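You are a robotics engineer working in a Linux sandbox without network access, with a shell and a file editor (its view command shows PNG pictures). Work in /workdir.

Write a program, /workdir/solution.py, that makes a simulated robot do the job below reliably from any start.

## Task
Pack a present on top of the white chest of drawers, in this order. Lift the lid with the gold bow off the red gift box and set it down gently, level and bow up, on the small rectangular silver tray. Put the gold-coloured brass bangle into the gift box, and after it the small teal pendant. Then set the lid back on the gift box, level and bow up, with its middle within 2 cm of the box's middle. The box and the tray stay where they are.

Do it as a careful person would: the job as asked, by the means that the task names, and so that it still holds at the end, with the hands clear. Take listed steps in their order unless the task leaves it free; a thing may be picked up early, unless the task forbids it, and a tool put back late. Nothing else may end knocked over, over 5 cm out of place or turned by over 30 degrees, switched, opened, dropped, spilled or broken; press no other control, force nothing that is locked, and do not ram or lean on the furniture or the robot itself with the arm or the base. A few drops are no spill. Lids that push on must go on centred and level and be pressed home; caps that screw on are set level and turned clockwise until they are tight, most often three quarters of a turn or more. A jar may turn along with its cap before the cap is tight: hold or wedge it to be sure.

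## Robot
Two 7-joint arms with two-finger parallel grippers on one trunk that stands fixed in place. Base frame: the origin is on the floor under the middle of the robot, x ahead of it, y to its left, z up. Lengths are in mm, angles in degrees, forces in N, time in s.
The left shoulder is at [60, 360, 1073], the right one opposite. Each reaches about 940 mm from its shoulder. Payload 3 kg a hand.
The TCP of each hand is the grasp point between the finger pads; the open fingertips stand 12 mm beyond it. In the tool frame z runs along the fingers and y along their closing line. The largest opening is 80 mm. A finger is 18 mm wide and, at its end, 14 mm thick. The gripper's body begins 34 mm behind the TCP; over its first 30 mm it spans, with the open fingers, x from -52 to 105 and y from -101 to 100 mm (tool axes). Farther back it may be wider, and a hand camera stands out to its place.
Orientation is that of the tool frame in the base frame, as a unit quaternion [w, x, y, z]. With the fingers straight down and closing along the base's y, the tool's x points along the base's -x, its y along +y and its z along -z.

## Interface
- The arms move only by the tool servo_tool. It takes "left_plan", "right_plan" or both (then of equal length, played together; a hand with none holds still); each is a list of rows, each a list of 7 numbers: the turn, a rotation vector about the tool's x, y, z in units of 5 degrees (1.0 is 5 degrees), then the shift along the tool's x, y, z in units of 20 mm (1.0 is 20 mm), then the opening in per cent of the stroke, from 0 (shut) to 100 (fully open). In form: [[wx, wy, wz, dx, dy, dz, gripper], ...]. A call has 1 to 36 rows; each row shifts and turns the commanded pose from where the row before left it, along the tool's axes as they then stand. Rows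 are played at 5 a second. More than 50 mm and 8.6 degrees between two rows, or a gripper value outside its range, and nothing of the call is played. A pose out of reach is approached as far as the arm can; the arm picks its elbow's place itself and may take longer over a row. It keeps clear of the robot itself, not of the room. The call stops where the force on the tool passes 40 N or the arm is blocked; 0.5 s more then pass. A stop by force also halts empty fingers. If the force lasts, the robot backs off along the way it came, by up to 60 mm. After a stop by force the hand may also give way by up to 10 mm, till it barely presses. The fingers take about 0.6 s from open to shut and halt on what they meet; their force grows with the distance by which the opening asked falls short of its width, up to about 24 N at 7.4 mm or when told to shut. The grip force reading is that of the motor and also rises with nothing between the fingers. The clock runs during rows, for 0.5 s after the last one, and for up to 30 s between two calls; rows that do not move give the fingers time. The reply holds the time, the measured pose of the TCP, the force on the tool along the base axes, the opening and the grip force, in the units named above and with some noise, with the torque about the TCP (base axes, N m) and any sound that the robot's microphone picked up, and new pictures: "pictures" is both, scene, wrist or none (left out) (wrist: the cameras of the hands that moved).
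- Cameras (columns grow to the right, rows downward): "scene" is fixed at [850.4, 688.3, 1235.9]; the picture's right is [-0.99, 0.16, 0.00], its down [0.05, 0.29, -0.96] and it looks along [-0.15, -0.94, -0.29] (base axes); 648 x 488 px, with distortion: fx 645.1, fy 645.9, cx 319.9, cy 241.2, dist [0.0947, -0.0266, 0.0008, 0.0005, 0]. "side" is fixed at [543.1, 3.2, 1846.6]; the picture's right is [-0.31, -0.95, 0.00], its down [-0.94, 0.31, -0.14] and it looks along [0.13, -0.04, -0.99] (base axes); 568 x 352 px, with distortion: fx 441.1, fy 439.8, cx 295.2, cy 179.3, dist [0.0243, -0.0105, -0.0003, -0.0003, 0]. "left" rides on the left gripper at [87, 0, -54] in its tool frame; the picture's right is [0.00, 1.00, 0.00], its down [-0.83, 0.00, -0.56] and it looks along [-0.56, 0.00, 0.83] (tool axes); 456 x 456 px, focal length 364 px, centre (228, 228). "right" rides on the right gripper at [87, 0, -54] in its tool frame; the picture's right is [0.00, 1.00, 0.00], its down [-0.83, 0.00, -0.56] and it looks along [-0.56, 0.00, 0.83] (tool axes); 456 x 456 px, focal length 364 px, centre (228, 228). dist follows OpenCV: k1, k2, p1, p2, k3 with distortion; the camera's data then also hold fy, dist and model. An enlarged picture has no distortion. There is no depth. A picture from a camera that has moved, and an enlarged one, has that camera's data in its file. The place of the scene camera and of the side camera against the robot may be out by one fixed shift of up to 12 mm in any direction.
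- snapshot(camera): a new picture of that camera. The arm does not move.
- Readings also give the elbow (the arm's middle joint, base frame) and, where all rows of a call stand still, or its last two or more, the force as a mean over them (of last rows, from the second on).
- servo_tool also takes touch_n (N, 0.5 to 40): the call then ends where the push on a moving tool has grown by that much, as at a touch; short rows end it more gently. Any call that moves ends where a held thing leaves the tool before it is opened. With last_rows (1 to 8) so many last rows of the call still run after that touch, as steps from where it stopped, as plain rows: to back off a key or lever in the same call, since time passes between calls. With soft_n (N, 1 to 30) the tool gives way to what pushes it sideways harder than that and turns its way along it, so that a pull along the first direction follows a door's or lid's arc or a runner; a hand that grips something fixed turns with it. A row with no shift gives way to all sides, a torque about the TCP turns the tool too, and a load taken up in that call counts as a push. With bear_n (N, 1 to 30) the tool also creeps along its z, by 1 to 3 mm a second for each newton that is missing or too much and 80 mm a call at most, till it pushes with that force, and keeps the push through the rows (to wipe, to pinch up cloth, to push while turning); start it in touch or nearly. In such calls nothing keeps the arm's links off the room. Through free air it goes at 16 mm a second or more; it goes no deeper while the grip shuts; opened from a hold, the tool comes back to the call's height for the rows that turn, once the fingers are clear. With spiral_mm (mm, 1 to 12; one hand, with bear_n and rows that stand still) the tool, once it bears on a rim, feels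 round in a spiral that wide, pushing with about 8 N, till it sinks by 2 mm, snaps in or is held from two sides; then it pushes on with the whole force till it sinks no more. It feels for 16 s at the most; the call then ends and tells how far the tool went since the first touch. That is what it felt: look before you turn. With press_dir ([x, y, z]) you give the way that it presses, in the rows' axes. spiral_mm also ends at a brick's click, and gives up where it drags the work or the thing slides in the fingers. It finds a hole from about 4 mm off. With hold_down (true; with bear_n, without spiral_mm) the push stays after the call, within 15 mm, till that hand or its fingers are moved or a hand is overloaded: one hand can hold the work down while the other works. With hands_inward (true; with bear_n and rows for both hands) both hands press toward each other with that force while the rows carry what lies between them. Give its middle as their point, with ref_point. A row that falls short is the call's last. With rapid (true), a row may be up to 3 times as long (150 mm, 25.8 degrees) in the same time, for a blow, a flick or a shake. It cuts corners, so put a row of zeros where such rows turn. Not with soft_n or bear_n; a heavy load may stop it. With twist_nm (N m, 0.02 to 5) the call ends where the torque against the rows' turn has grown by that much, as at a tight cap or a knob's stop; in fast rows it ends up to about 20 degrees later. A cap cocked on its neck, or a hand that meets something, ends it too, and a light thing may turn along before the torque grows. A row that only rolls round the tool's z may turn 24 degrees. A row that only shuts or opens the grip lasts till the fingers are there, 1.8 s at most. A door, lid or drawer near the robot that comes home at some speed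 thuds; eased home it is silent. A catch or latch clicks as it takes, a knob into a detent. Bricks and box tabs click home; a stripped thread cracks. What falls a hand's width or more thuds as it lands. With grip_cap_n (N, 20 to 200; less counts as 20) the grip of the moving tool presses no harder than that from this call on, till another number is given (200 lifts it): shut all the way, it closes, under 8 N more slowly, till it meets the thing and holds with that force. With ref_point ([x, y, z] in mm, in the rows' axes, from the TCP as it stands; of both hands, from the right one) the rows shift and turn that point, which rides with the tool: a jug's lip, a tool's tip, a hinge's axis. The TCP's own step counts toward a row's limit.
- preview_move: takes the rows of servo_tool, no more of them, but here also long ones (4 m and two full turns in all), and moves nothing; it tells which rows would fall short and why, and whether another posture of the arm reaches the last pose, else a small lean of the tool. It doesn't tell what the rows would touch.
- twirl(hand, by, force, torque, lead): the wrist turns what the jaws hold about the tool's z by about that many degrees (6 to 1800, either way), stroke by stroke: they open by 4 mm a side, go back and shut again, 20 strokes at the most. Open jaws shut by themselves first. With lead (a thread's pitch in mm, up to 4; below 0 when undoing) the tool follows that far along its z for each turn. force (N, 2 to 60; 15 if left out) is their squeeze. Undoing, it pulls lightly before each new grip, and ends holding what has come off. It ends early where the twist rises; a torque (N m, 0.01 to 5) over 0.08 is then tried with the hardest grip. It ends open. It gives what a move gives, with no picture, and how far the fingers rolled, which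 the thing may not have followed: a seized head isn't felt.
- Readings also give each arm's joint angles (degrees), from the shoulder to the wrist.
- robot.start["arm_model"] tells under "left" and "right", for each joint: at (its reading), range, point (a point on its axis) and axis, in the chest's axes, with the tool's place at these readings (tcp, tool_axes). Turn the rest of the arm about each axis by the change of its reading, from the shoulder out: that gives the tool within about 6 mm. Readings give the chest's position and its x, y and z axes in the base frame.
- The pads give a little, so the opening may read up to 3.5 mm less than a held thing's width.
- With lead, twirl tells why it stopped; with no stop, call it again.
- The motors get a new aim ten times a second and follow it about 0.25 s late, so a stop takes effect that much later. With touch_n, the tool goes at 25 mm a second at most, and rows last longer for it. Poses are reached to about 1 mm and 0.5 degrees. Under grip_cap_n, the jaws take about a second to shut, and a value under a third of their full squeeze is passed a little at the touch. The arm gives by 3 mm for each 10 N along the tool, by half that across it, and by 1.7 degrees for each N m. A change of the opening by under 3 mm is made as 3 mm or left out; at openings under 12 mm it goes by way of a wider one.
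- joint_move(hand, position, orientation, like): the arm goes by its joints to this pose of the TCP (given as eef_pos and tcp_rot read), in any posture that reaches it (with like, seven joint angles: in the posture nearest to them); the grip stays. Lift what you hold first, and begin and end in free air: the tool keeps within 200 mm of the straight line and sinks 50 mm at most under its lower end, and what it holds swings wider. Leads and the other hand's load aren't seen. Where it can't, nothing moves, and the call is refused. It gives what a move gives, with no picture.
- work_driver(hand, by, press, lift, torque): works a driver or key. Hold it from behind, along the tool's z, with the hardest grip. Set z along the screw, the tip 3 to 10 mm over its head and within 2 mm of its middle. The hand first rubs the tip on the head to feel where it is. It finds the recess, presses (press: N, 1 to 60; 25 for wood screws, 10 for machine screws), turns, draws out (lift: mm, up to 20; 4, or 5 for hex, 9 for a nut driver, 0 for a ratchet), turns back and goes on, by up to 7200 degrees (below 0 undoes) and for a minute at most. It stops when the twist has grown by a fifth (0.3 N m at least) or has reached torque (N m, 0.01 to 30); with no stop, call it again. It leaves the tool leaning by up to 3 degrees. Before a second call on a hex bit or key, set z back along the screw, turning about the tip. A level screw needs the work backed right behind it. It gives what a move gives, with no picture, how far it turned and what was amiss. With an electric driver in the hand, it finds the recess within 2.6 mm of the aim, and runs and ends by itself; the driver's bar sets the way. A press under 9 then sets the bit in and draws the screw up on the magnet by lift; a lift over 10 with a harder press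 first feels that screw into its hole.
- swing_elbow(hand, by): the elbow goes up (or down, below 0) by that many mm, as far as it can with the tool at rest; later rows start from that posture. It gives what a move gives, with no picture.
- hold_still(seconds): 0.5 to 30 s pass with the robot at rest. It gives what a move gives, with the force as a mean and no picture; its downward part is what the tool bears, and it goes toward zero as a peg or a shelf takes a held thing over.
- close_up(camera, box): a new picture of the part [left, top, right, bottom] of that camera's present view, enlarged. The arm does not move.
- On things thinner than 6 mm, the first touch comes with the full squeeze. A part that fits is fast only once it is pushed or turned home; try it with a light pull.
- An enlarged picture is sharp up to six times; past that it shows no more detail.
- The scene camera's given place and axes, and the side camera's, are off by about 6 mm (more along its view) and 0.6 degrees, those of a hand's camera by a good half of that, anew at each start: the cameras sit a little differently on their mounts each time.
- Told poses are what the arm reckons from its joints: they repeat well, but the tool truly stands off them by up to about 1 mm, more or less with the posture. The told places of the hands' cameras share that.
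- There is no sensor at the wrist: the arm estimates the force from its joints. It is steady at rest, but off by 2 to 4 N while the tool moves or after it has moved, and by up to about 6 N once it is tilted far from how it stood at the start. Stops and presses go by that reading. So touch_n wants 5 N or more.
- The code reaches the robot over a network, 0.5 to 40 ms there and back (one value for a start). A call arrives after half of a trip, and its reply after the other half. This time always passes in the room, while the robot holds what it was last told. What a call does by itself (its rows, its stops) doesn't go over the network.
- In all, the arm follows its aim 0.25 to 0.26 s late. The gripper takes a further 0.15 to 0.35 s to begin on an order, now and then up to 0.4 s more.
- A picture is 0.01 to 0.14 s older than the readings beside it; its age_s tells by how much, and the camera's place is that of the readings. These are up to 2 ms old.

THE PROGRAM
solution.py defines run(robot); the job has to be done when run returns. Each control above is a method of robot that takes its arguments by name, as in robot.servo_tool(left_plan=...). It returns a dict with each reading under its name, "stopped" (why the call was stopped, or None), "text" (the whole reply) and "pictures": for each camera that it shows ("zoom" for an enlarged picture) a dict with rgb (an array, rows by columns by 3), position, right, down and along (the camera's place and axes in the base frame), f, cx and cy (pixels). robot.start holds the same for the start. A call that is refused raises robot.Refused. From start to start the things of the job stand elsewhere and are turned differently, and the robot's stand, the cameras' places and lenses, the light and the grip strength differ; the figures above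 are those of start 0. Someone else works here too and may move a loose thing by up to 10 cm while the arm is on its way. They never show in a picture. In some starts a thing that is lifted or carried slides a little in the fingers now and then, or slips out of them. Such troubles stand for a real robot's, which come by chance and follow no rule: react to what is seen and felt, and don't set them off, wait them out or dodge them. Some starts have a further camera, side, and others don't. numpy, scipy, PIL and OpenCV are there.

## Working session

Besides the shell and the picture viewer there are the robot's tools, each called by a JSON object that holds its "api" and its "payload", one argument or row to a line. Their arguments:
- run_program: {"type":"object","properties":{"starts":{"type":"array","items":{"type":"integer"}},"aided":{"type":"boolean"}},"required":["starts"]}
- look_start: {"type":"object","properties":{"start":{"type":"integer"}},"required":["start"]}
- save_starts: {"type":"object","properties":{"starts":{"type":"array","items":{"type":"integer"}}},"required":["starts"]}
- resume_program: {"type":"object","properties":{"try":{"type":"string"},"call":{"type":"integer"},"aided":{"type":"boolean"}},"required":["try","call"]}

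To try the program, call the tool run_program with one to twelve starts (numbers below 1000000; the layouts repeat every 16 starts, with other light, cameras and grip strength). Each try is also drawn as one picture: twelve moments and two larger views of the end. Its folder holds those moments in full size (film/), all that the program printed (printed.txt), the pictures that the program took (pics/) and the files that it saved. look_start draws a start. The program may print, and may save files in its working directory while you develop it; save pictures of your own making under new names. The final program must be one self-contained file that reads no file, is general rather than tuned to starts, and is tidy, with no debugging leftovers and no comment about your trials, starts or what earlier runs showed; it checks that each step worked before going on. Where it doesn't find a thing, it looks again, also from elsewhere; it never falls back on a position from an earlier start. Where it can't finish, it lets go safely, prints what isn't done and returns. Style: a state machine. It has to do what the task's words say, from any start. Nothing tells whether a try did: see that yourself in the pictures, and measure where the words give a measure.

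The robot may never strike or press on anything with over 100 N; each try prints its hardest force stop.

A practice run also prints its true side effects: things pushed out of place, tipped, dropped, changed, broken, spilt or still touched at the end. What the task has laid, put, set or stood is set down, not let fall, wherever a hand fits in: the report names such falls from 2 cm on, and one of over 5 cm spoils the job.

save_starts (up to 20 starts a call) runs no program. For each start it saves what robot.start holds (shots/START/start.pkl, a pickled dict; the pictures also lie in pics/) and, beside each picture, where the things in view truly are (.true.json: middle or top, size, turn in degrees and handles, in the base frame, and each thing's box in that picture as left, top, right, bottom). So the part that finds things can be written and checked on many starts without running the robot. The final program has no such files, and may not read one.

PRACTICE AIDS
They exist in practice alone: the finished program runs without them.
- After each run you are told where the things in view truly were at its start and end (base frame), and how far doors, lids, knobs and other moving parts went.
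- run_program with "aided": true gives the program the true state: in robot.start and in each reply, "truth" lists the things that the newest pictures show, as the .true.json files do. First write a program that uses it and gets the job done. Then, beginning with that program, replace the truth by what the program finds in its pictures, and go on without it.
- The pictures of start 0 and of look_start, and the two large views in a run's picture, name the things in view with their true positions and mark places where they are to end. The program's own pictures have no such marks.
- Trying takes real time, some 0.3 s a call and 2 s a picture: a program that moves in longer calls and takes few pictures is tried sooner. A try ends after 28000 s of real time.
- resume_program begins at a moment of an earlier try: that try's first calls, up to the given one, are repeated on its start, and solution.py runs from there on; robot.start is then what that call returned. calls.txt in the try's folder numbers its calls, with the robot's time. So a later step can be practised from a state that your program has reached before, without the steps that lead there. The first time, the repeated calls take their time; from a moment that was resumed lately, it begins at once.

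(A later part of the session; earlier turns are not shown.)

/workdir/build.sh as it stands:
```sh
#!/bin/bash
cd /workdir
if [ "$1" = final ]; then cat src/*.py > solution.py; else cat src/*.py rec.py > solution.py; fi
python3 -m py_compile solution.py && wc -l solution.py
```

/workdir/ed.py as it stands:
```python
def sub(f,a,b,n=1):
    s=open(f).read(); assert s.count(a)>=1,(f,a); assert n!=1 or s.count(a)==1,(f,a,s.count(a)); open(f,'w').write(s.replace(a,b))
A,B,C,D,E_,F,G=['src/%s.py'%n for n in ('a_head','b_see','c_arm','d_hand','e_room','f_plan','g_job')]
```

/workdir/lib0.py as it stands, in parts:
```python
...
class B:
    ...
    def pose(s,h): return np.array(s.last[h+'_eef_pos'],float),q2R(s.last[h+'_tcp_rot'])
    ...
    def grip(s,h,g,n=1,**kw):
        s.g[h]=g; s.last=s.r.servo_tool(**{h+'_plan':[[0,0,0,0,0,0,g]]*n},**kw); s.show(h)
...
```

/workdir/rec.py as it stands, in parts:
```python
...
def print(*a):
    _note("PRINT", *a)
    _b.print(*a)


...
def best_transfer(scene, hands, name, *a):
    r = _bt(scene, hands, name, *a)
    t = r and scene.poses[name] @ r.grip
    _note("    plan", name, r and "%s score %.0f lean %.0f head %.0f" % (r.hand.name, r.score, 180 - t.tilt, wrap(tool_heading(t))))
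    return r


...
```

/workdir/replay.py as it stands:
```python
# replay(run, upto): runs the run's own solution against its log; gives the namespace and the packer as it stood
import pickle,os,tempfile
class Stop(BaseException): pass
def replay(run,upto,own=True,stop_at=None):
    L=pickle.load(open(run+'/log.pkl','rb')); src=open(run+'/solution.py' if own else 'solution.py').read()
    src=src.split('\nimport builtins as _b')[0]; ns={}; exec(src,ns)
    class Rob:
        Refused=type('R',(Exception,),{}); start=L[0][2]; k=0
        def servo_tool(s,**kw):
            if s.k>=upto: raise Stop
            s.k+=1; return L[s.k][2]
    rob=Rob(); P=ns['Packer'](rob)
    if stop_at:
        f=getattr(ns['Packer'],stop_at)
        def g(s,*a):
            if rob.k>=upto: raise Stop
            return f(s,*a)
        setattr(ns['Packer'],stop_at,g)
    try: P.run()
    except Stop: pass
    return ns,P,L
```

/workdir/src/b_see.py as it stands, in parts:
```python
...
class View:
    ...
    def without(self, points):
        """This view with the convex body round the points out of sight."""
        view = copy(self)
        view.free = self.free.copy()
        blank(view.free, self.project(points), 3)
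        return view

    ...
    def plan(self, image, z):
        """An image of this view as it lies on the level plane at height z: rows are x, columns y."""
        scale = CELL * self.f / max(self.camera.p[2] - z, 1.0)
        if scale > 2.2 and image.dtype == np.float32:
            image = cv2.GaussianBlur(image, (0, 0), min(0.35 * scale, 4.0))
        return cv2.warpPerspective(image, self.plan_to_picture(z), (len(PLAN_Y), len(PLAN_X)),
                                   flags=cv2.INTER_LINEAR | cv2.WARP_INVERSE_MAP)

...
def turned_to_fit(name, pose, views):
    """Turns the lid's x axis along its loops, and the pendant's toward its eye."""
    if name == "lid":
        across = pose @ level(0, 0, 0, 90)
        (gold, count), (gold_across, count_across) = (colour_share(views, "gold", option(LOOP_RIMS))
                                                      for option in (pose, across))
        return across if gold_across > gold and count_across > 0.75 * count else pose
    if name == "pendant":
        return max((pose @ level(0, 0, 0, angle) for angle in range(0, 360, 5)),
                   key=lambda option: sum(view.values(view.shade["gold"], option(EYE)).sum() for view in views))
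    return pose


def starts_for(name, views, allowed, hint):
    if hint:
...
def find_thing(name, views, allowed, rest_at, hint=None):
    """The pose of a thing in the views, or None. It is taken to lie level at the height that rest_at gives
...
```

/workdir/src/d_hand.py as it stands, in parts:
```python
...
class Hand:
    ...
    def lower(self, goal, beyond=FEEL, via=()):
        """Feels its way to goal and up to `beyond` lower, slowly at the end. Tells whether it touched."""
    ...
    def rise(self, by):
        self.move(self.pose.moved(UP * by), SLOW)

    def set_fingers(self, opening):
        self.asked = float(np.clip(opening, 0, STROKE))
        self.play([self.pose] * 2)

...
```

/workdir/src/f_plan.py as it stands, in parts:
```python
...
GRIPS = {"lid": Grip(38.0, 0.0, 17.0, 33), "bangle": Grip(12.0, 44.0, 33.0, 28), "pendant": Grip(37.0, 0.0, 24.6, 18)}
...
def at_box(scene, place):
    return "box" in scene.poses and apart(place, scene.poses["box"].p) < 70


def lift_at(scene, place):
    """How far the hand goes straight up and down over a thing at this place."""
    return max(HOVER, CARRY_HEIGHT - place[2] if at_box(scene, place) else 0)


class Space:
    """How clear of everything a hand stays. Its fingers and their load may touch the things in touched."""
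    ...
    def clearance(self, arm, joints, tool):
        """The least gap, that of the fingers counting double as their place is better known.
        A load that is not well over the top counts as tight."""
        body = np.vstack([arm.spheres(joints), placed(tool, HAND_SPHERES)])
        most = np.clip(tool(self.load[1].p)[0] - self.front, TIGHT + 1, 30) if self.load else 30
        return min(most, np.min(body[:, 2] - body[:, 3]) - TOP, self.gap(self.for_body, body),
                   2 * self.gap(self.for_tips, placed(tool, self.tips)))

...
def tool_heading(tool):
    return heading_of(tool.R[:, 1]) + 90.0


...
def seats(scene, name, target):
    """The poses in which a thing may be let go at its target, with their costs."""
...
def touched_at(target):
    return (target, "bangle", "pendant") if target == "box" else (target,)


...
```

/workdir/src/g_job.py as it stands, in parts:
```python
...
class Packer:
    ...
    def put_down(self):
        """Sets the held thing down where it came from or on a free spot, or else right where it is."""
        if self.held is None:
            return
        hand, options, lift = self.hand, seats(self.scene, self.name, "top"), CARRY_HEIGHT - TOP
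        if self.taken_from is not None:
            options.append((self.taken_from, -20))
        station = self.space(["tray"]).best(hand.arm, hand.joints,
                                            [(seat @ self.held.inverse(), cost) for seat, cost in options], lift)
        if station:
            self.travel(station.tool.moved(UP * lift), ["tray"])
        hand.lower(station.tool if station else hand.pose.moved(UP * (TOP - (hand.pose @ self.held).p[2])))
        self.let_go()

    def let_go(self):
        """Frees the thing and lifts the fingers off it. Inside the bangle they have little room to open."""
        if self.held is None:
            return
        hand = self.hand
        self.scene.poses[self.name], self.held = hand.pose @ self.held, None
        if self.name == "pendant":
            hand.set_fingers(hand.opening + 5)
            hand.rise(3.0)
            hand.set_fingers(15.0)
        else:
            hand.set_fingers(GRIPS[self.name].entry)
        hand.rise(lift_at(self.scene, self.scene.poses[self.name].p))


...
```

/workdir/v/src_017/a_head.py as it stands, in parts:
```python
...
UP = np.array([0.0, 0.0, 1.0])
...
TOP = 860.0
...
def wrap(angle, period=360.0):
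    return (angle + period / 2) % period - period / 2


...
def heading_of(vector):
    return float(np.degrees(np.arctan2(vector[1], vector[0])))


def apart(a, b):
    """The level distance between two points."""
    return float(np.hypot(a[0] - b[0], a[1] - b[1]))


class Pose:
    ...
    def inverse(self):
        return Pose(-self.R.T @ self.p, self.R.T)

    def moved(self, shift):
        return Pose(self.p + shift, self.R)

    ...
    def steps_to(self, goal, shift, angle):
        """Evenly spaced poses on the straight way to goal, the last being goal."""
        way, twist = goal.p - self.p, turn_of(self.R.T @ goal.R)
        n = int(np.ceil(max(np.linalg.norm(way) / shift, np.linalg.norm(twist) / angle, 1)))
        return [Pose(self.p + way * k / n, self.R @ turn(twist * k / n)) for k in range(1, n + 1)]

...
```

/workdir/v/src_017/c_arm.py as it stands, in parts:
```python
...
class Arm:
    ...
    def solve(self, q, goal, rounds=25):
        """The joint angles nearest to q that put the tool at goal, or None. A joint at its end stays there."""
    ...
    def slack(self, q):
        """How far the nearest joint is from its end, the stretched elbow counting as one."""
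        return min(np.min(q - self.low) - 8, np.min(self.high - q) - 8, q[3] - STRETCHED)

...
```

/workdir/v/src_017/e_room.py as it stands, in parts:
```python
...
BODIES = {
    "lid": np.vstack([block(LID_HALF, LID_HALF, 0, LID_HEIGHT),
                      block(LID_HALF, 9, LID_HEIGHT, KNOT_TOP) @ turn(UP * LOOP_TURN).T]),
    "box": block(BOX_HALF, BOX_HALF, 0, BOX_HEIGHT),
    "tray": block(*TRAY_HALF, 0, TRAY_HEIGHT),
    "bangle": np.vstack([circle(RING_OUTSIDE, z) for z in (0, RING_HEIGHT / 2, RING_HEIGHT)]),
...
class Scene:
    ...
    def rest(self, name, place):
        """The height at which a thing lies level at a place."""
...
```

View /workdir/runs/020_start65/film.png

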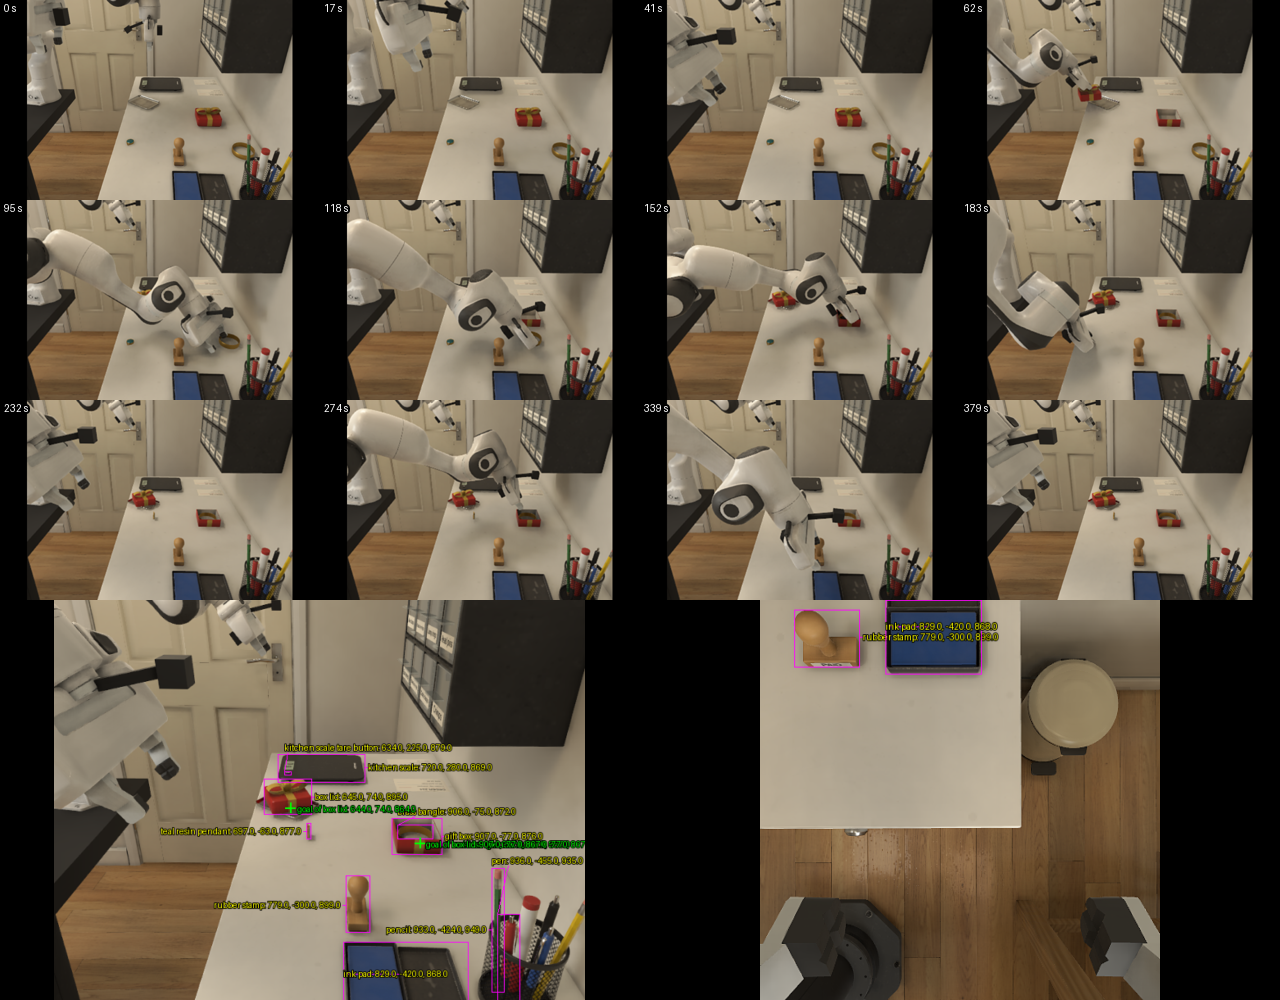

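```bash
cd /workdir && cat > t22.py <<'EOF'
from replay import *
import sys
ns,P,log=replay(sys.argv[1],int(sys.argv[2]),stop_at='carry')
globals().update(ns)
sc=P.scene; h=P.hand; print(h.name,h.joints,P.held.p,P.gripped.p,P.plan.grip.inverse().p,sc.poses['box'],sc.poses['bangle'],apart(sc.poses['box'].p,h.arm.shoulder))
sp=Space(sc,GRIPS[P.name].width,touched_at('box'),(P.name,P.held))
for short in (0,12):
  for seat,c in seats(sc,P.name,'box'):
    t=seat.moved(UP*short)@P.held.inverse(); ask=wrap(tool_heading(t)-heading_of(t.p-h.arm.shoulder))
    if abs(ask)<25:
        r=[]
        q=h.joints
        for p in (t.moved(UP*(lift_at(sc,seat.p)-short)),t):
            q=h.arm.solve(q,p) if q is not None else None
            r.append('None' if q is None else 'q4 %.0f sl %.0f cl %.0f %s'%(q[3],h.arm.slack(q),sp.clearance(h.arm,q,p),q.round()))
        print(short,'%.0f lean %.0f'%(ask,180-t.tilt),r)
EOF
OMP_NUM_THREADS=1 python3 t22.py runs/020_start65 106; sed -n 140,166p runs/020_start65/trace.txt | grep -v truth | cut -c1-150; sed -n 175,193p runs/020_start65/trace.txt | grep '#' | cut -c1-120
```

```text
right [  -2.2   22.5    6.   119.7 -120.4   -8.3  -74.4] [-7.98579138 -0.2083831  13.73615992] [-8.76732072 -0.07888096 14.24562519] [-9.82131866e+00 -1.24323540e-13  1.40262967e+01] [908.6, -76.2, 860.0] yaw -0.6 tilt 0.0 [908.6, -73.8, 864.0] yaw -0.4 tilt 0.0 894.7737490879307
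0 -21 lean 35 ['None', 'None']
0 -11 lean 35 ['None', 'None']
0 -1 lean 35 ['None', 'None']
0 9 lean 35 ['None', 'None']
0 19 lean 35 ['None', 'None']
12 -21 lean 35 ['None', 'None']
12 -11 lean 35 ['None', 'None']
12 -1 lean 35 ['None', 'None']
12 9 lean 35 ['None', 'None']
12 19 lean 35 ['None', 'None']
    still_held True held [-7.5 -0.2 18.5]   nfit 2 [898.9, -201.3, 880.2] yaw -0.7 tilt 0.3 0.91 0.50 | [898.9, -201.3, 880.2] yaw -1.0 tilt 0.3 0.91 
STATE carry 1
      #80 r t=140 n=2 [896.7, -202.5, 927.3] op 33.8 F[-2, 0, -1] q[0, 54, 15, 68, -16, 29, -177] 
      #81 r t=142 n=7 [829.2, -98.1, 928.0] op 33.8 F[-2, 0, -1] q[10, 46, 11, 83, -22, 23, -163] 
      #82 r t=142 n=1 [828.6, -97.1, 928.1] op 33.8 F[-2, -1, 0] q[10, 46, 11, 83, -22, 23, -163] PIC 
    still_held True held [-7.6 -0.2 18.6]   nfit 2 [831.2, -96.4, 908.2] yaw -1.0 tilt 0.5 0.90 0.50 | [831.2, -96.4, 908.2] yaw -1.0 tilt 0.5 0.90 0.
    locate box -> [908.2, -74.7, 860.0] yaw -0.5 tilt 0.0   nfit 2 [908.2, -74.7, 860.8] yaw -0.5 tilt 0.0 1.00 0.79 | [908.2, -74.7, 860.8] yaw -0.5 
STATE set_down 1
      #83 r t=144 n=4 [905.0, -75.5, 929.1] op 33.8 F[-2, 0, 0] q[15, 68, 9, 41, -19, 42, -161] 
      #84 r t=145 n=1 [905.3, -75.4, 928.3] op 33.8 F[-2, 0, 1] q[15, 68, 9, 42, -19, 42, -161] PIC 
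    still_held True held [-7.6 -0.3 18.8]   nfit 2 [908.1, -74.6, 908.2] yaw -6.9 tilt 0.8 0.90 0.50 | [908.1, -74.6, 908.2] yaw -7.0 tilt 0.8 0.90 0.
      #85 r t=146 n=4 [906.0, -74.9, 927.5] op 33.8 F[-2, 0, -1] q[14, 69, 12, 41, -18, 42, -169] 
      #86 r t=152 n=36 [904.6, -75.4, 885.7] op 33.8 F[-2, 1, 2] q[14, 73, 12, 40, -19, 39, -169] STOP stopped in row 26 (right hand): the force on th
      #87 r t=153 n=2 [904.7, -75.5, 885.7] op 11.9 F[-2, 0, 2] q[14, 73, 12, 40, -19, 39, -169] 
      #88 r t=155 n=7 [904.5, -75.7, 929.0] op 11.9 F[-2, 0, -2] q[13, 68, 13, 42, -19, 41, -169] 
STATE check 1
      #89 r t=157 n=2 [860.9, -87.9, 948.4] op 11.9 F[-1, 1, 0] q[10, 51, 12, 70, -21, 31, -165] 
      #90 r t=158 n=1 [860.9, -87.9, 948.3] op 11.9 F[-1, 1, 0] q[10, 51, 12, 70, -21, 31, -165] PIC 
    locate box -> [908.6, -76.2, 860.0] yaw -0.6 tilt 0.0   nfit 2 [908.6, -76.2, 861.0] yaw -0.6 tilt 0.0 1.00 1.00 | [908.6, -76.2, 861.0] yaw -0.6 
    locate bangle -> [908.6, -73.9, 864.0] yaw -0.4 tilt 0.0   nfit 2 [908.8, -73.2, 867.8] yaw 2.0 tilt 5.3 0.85 1.00 | [908.6, -73.9, 864.5] yaw -8.
    locate bangle -> [908.6, -73.8, 864.0] yaw -0.4 tilt 0.0   nfit 2 [908.7, -73.2, 867.9] yaw 1.6 tilt 5.3 0.84 1.00 | [908.6, -73.8, 864.5] yaw -6.
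STATE choose 1
    plan pendant right score 16 lean 35 head -20
STATE approach 2
      #95 r t=172 n=2 [580.4, -202.1, 932.5] op 36.7 F[0, 0, 1] q[44, 8, -29, 138, -70, 17, -79] 
      #96 r t=174 n=6 [580.5, -233.9, 932.3] op 36.7 F[-2, 1, 0] q[-3, 13, 4, 128, -120, -11, -76] 
      #97 r t=175 n=1 [581.1, -234.0, 932.2] op 36.7 F[-2, 1, 0] q[-3, 13, 4, 128, -119, -11, -76] PIC 
      #98 r t=176 n=2 [621.9, -217.7, 932.2] op 36.7 F[-3, -1, 0] q[22, 20, -20, 118, -120, -16, -67] 
      #99 r t=176 n=1 [622.5, -217.9, 897.5] op 36.7 F[-2, 1, 1] q[-2, 22, 6, 120, -121, -8, -73] 
      #100 r t=177 n=1 [622.9, -218.3, 897.1] op 36.7 F[-1, 1, 0] q[-2, 23, 6, 120, -121, -8, -73] PIC 
      #101 r t=178 n=1 [622.2, -218.0, 896.7] op 36.7 F[-3, 0, 1] q[-4, 23, 8, 119, -122, -8, -73] 
      #102 r t=183 n=26 [621.3, -218.5, 875.6] op 36.7 F[-2, 1, 1] q[-12, 26, 16, 119, -127, -4, -70] STOP stopped in ro
      #103 r t=183 n=1 [621.6, -218.6, 876.7] op 36.7 F[-2, 1, 0] q[-11, 26, 16, 119, -127, -5, -70] 
      #104 r t=185 n=2 [621.6, -218.5, 876.7] op 24.1 F[-1, 0, 1] q[-10, 26, 15, 119, -126, -5, -71] 
      #105 r t=186 n=3 [621.2, -218.5, 897.2] op 24.1 F[-2, 0, 0] q[-2, 22, 6, 120, -120, -8, -74] 
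      #106 r t=187 n=1 [621.2, -218.4, 897.2] op 24.1 F[-2, -1, 0] q[-2, 22, 6, 120, -120, -8, -74] PIC 
```

```bash
cd /workdir && grep -n -A62 "STATE grasp 2" runs/020_start91/trace.txt | sed -E "s/\('(box|lid)'[^)]*\),? ?//g; s/q\[[^]]*\]//" | cut -c1-190; grep "plan pend" runs/020_start91/trace.txt
```

```text
143:STATE grasp 2
144-      #84 r t=135 n=1 [667.7, 37.8, 895.9] op 36.7 F[-2, 0, 2]  
145-      #85 r t=140 n=26 [668.1, 38.7, 874.6] op 36.7 F[1, 0, 0]  STOP stopped in row 23 (right hand): the force on the tool changed by as much as was asked; the commanded pose now lies on
146-      #86 r t=140 n=1 [668.2, 38.6, 875.6] op 36.7 F[1, 1, 0]  
147-      #87 r t=142 n=2 [668.2, 38.6, 875.6] op 24.1 F[0, 1, 0]  
148-      #88 r t=143 n=3 [668.2, 39.1, 895.6] op 24.1 F[2, -1, 3]  
149-      #89 r t=144 n=1 [668.2, 39.1, 895.4] op 24.1 F[2, -1, 2]  PIC 
150-        truth [('bangle', [800.0, -24.0, 872.0], 94.0, [864.0, 880.0]), ('pendant', [662.0, 38.0, 883.0], 101.0, [880.0, 885.0])]
151-    still_held True held [-4.5 -0.  14.6]   nfit 2 [667.7, 38.9, 880.1] yaw -170.0 tilt 0.0 0.79 0.76 | [667.7, 38.9, 880.1] yaw -170.0 tilt 0.0 0.79 0.76
152-STATE carry 2
153-      #90 r t=145 n=2 [668.0, 38.3, 924.0] op 24.1 F[0, -1, 0]  
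154-      #91 r t=146 n=6 [746.0, -41.3, 922.9] op 24.1 F[-1, -2, 2]  
155-      #92 r t=147 n=1 [745.8, -41.0, 923.1] op 24.1 F[0, -2, 3]  PIC 
156-        truth [('bangle', [800.0, -24.0, 872.0], 94.0, [864.0, 880.0]), ('pendant', [740.0, -41.0, 910.0], 93.0, [908.0, 913.0])]
157-    still_held True held [-4.8 -0.1 14.8]   nfit 2 [745.1, -41.1, 907.6] yaw -177.8 tilt 0.2 0.77 0.76 | [745.1, -41.2, 907.6] yaw -177.8 tilt 0.2 0.77 0.76
158-    locate box -> [800.0, -24.5, 860.0] yaw 0.1 tilt 0.0   nfit 2 [800.0, -24.5, 859.8] yaw 0.1 tilt 0.0 1.00 0.88 | [800.0, -24.5, 859.8] yaw 0.1 tilt 0.0 1.00 0.88
159-    locate bangle -> [801.7, -23.5, 864.0] yaw 22.3 tilt 0.0   nfit 2 [801.8, -23.4, 864.3] yaw 22.6 tilt 1.5 0.88 1.00 | [801.7, -23.5, 864.0] yaw 21.2 tilt 0.0 0.93 1.00
160-STATE set_down 2
161-      #93 r t=148 n=3 [801.8, -22.8, 924.8] op 24.1 F[-2, -1, 2]  
162-      #94 r t=149 n=1 [802.6, -23.0, 923.5] op 24.1 F[-2, -1, 0]  PIC 
163-        truth [('bangle', [800.0, -24.0, 872.0], 94.0, [864.0, 880.0]), ('pendant', [796.0, -24.0, 911.0], 93.0, [908.0, 914.0])]
164-    still_held True held [-4.9 -0.1 14.8]   nfit 2 [801.8, -23.2, 907.9] yaw -177.8 tilt 0.1 0.81 0.76 | [801.8, -23.2, 907.9] yaw -177.8 tilt 0.1 0.81 0.76
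165-      #95 r t=150 n=1 [802.5, -23.0, 923.5] op 24.1 F[-2, -1, 0]  
166-      #96 r t=153 n=21 [802.2, -23.8, 902.0] op 24.1 F[1, 0, 0]  STOP stopped in row 12 (right hand): the force on the tool changed by as much as was asked; the commanded pose now lies o
167-PRINT Setback: the pendant stopped short of its seat
168-STATE recover 2
169-      #97 r t=154 n=1 [802.1, -23.7, 902.2] op 24.1 F[1, 0, 0]  PIC 
170-        truth [('bangle', [800.0, -24.0, 872.0], 94.0, [864.0, 880.0]), ('pendant', [796.0, -24.0, 889.0], 94.0, [886.0, 892.0])]
171-    still_held True held [-5.1 -0.  15. ]   nfit 2 [801.2, -23.9, 886.4] yaw -177.4 tilt 0.2 0.79 0.76 | [801.2, -23.9, 886.4] yaw -177.4 tilt 0.2 0.79 0.76
172-      #98 r t=155 n=4 [801.9, -23.9, 923.3] op 24.1 F[-2, -1, 1]  
173-STATE carry 2
174-      #99 r t=156 n=3 [744.7, -41.0, 924.0] op 24.1 F[1, -1, 2]  
175-      #100 r t=157 n=1 [744.6, -41.0, 924.1] op 24.1 F[1, 2, 2]  PIC 
176-        truth [('bangle', [800.0, -24.0, 872.0], 94.0, [864.0, 880.0]), ('pendant', [738.0, -41.0, 911.0], 93.0, [908.0, 914.0])]
177-    still_held True held [-4.9 -0.1 14.9]   nfit 2 [743.8, -41.1, 908.5] yaw -177.9 tilt 0.1 0.77 0.76 | [743.9, -41.1, 908.5] yaw -177.9 tilt 0.1 0.77 0.76
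178-    locate box -> [800.0, -24.8, 860.0] yaw 0.1 tilt 0.0   nfit 2 [800.0, -24.8, 859.9] yaw 0.1 tilt 0.0 1.00 0.87 | [800.0, -24.8, 859.9] yaw 0.1 tilt 0.0 1.00 0.87
179-    locate bangle -> [801.7, -23.8, 864.0] yaw 22.3 tilt 0.0   nfit 2 [801.7, -23.8, 864.0] yaw 23.1 tilt 0.7 0.92 1.00 | [801.7, -23.8, 863.9] yaw 21.3 tilt 0.0 0.97 1.00
180-STATE set_down 2
181-      #101 r t=158 n=4 [802.3, -22.9, 924.4] op 24.1 F[0, -1, 0]  
182-      #102 r t=159 n=1 [802.8, -23.2, 923.9] op 24.1 F[0, -2, 0]  PIC 
183-        truth [('bangle', [800.0, -24.0, 872.0], 94.0, [864.0, 880.0]), ('pendant', [797.0, -24.0, 911.0], 93.0, [908.0, 914.0])]
184-    still_held True held [-4.8 -0.  14.8]   nfit 2 [802.1, -23.3, 908.3] yaw -177.9 tilt 0.1 0.81 0.76 | [802.1, -23.3, 908.3] yaw -177.9 tilt 0.1 0.81 0.76
185-      #103 r t=160 n=1 [802.7, -23.1, 923.8] op 24.1 F[-1, -2, 1]  
186-      #104 r t=165 n=21 [801.6, -23.4, 885.8] op 24.1 F[-1, -2, 1]  
187-      #105 r t=166 n=2 [801.6, -23.4, 885.7] op 27.5 F[-1, -2, 1]  
188-      #106 r t=167 n=1 [801.4, -23.5, 887.7] op 27.5 F[-2, -2, 0]  
189-      #107 r t=169 n=2 [801.4, -23.4, 887.8] op 14.6 F[-2, -2, 0]  
190-      #108 r t=170 n=6 [802.0, -23.9, 926.3] op 14.6 F[-3, 1, -1]  
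191-STATE check 2
192-      #109 r t=171 n=1 [802.1, -24.1, 946.0] op 14.6 F[0, -3, 1]  
193-      #110 r t=172 n=2 [758.0, -36.5, 946.4] op 14.6 F[0, 0, 1]  
194-      #111 r t=173 n=1 [758.2, -36.5, 946.5] op 14.6 F[0, 0, 1]  PIC 
195-        truth [('bangle', [801.0, -23.0, 872.0], 95.0, [864.0, 880.0]), ('pendant', [795.0, -24.0, 867.0], 93.0, [864.0, 869.0])]
196-    locate box -> [800.0, -24.4, 860.0] yaw 0.2 tilt 0.0   nfit 2 [800.0, -24.4, 860.0] yaw 0.2 tilt 0.0 1.00 1.00 | [800.0, -24.4, 860.0] yaw 0.2 tilt 0.0 1.00 1.00
197-    locate bangle -> [802.0, -22.9, 864.0] yaw 22.3 tilt 0.0   nfit 2 [802.2, -22.9, 865.4] yaw 21.2 tilt 3.2 0.91 1.00 | [802.0, -22.9, 864.3] yaw 24.7 tilt 0.0 0.91 1.00
198-    locate pendant -> [800.2, -23.5, 864.0] yaw -178.9 tilt 0.0   nfit 2 [800.2, -23.5, 863.6] yaw -178.8 tilt 0.2 1.00 1.00 | [800.2, -23.5, 863.9] yaw -178.9 tilt 0.0 1.00 1.00
199-    locate pendant -> [800.2, -23.5, 864.0] yaw -176.1 tilt 0.0   nfit 2 [800.1, -23.5, 863.4] yaw 179.5 tilt 0.0 1.00 1.00 | [800.2, -23.5, 863.9] yaw 178.9 tilt 0.0 1.00 1.00
200-STATE choose 2
201-    plan lid left score 31 lean 25 head -14
202-STATE approach 3
203-      #112 r t=174 n=1 [758.6, -36.4, 970.3] op 14.6 F[-2, -1, 1]  
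204-      #113 r t=176 n=7 [639.3, -260.1, 1089.4] op 14.6 F[2, -2, 3]  
205-      #114 r t=177 n=6 [559.6, -449.1, 1150.3] op 14.6 F[0, -1, 2]  
    plan pendant right score 37 lean 15 head 27
```

```bash
cd /workdir && cat > t25.py <<'EOF'
from replay import *
import sys
ns,P,log=replay('runs/020_start65',106,stop_at='carry')
globals().update(ns)
sc=P.scene; h=P.hand; print(h.arm.low,h.arm.high,h.joints)
for seat,c in seats(sc,P.name,'box'):
    t=seat.moved(UP*37)@P.held.inverse(); ask=wrap(tool_heading(t)-heading_of(t.p-h.arm.shoulder))
    if abs(ask)<25:
        q=h.joints; out=[]
        for i,p in enumerate(h.pose.steps_to(t,18,6)):
            q=h.arm.solve(q,p)
            if q is None: out.append(None); break
            if i%5==0: out.append(q.round().astype(int).tolist())
        print('%.0f'%ask,out,q if q is None else q.round(), h.arm.solve(h.easy_posture,t), h.arm.solve(h.joints,t,80))
EOF
OMP_NUM_THREADS=1 python3 t25.py; sed -n 197,200p runs/020_start65/trace.txt | cut -c1-120
```

```text
[-164.  -99. -164.    6. -164.  -33. -209.] [164.  99. 164. 174. 164. 179. 119.] [  -2.2   22.5    6.   119.7 -120.4   -8.3  -74.4]
-21 [[10, 24, -6, 117, -113, -11, -77], [44, 47, -47, 89, -114, -31, -46], None] None [  26.93221197   68.2859776   -15.06849971   44.55537072   -3.12310198
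   36.52207084 -150.1292359 ] None
-11 [[9, 24, -6, 117, -114, -11, -77], [41, 46, -43, 89, -115, -30, -50], None] None [  25.68694832   66.19865225  -12.70426153   48.84573497    3.43212234
   31.76028311 -165.66805787] None
-1 [[8, 24, -5, 117, -115, -11, -77], [37, 44, -38, 89, -116, -30, -54], None] None [  23.72628036   65.35669096   -9.45897913   50.18517271   10.5973952
   30.17175877 -182.37774893] None
9 [[8, 24, -4, 117, -115, -12, -77], [33, 44, -34, 89, -117, -30, -58], None] None [  21.58284853   65.52112336   -6.3672065    49.17409794   17.73431111
   31.6235261  -198.89447611] None
19 [[7, 25, -3, 116, -116, -12, -77], [30, 43, -30, 88, -118, -31, -62], None] None [  14.32460996   66.7443076     6.82130587   46.43324342   10.33488968
   34.61591186 -208.94067041] None
      #107 r t=189 n=2 [622.2, -218.8, 924.0] op 24.1 F[-2, 0, -1] q[16, 20, -14, 119, -118, -15, -73] 
      #108 r t=190 n=5 [540.6, -218.5, 924.1] op 24.1 F[-1, 1, 0] q[-21, 10, 28, 133, -135, -5, -59] 
      #109 r t=194 n=15 [705.6, -57.2, 922.6] op 24.1 F[0, -1, 2] q[18, 39, 18, 88, -53, 63, -66] 
      #110 r t=201 n=36 [706.1, -57.6, 876.9] op 24.1 F[2, 0, 2] q[19, 44, 16, 87, -55, 62, -64] STOP stopped in row 31 
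```

```bash
cd /workdir && python3 - <<'EOF'
from ed import *
sub(G,'''        """Frees the thing and lifts the fingers off it. Inside the bangle they have little room to open."""
        if self.held is None:
            return
        hand = self.hand
        self.scene.poses[self.name], self.held = hand.pose @ self.held, None
        if self.name == "pendant":
            hand.set_fingers(hand.opening + 5)
            hand.rise(3.0)
            hand.set_fingers(15.0)
        else:
            hand.set_fingers(GRIPS[self.name].entry)
        hand.rise(lift_at(self.scene, self.scene.poses[self.name].p))
''','''        """Frees the thing and lifts the fingers off it. So as not to hook the bangle, they narrow over the pendant."""
        if self.held is None:
            return
        hand, pose = self.hand, self.hand.pose @ self.held
        self.scene.poses[self.name], self.held = pose, None
        if self.name == "pendant" and at_box(self.scene, pose.p):
            hand.set_fingers(hand.opening + 5)
            hand.rise(3.0)
            hand.set_fingers(15.0)
            if hand.opening > 19:
                hand.set_fingers(hand.opening + 5)
        else:
            hand.set_fingers(GRIPS[self.name].entry)
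        hand.rise(lift_at(self.scene, pose.p))
''')
sub(G,'''        hand.lower(station.tool if station else hand.pose.moved(UP * (TOP - (hand.pose @ self.held).p[2])))
        self.let_go()
''','''        goal = station.tool if station else hand.pose.moved(UP * (TOP - (hand.pose @ self.held).p[2]))
        hand.lower(goal)
        if hand.pose.p[2] - goal.p[2] > 15:
            hand.rise(2.0)
            hand.lower(goal)
        self.let_go()
''')
sub(E_,'''        if name == "pendant":
            self.face_down = pose is None
            pose = pose or find_thing("pendant's back", views, allowed, lambda place: self.rest(name, place))
''','''        if name == "pendant":
            self.face_down = pose is None
        if name == "pendant" and self.face_down:
            if "lid" in self.poses:
                views = [view.without(self.poses["lid"](BODIES["lid"])) for view in views]
            pose = find_thing("pendant's back", views, allowed, lambda place: self.rest(name, place))
''')
EOF
./build.sh
```

```text
1694 solution.py
```

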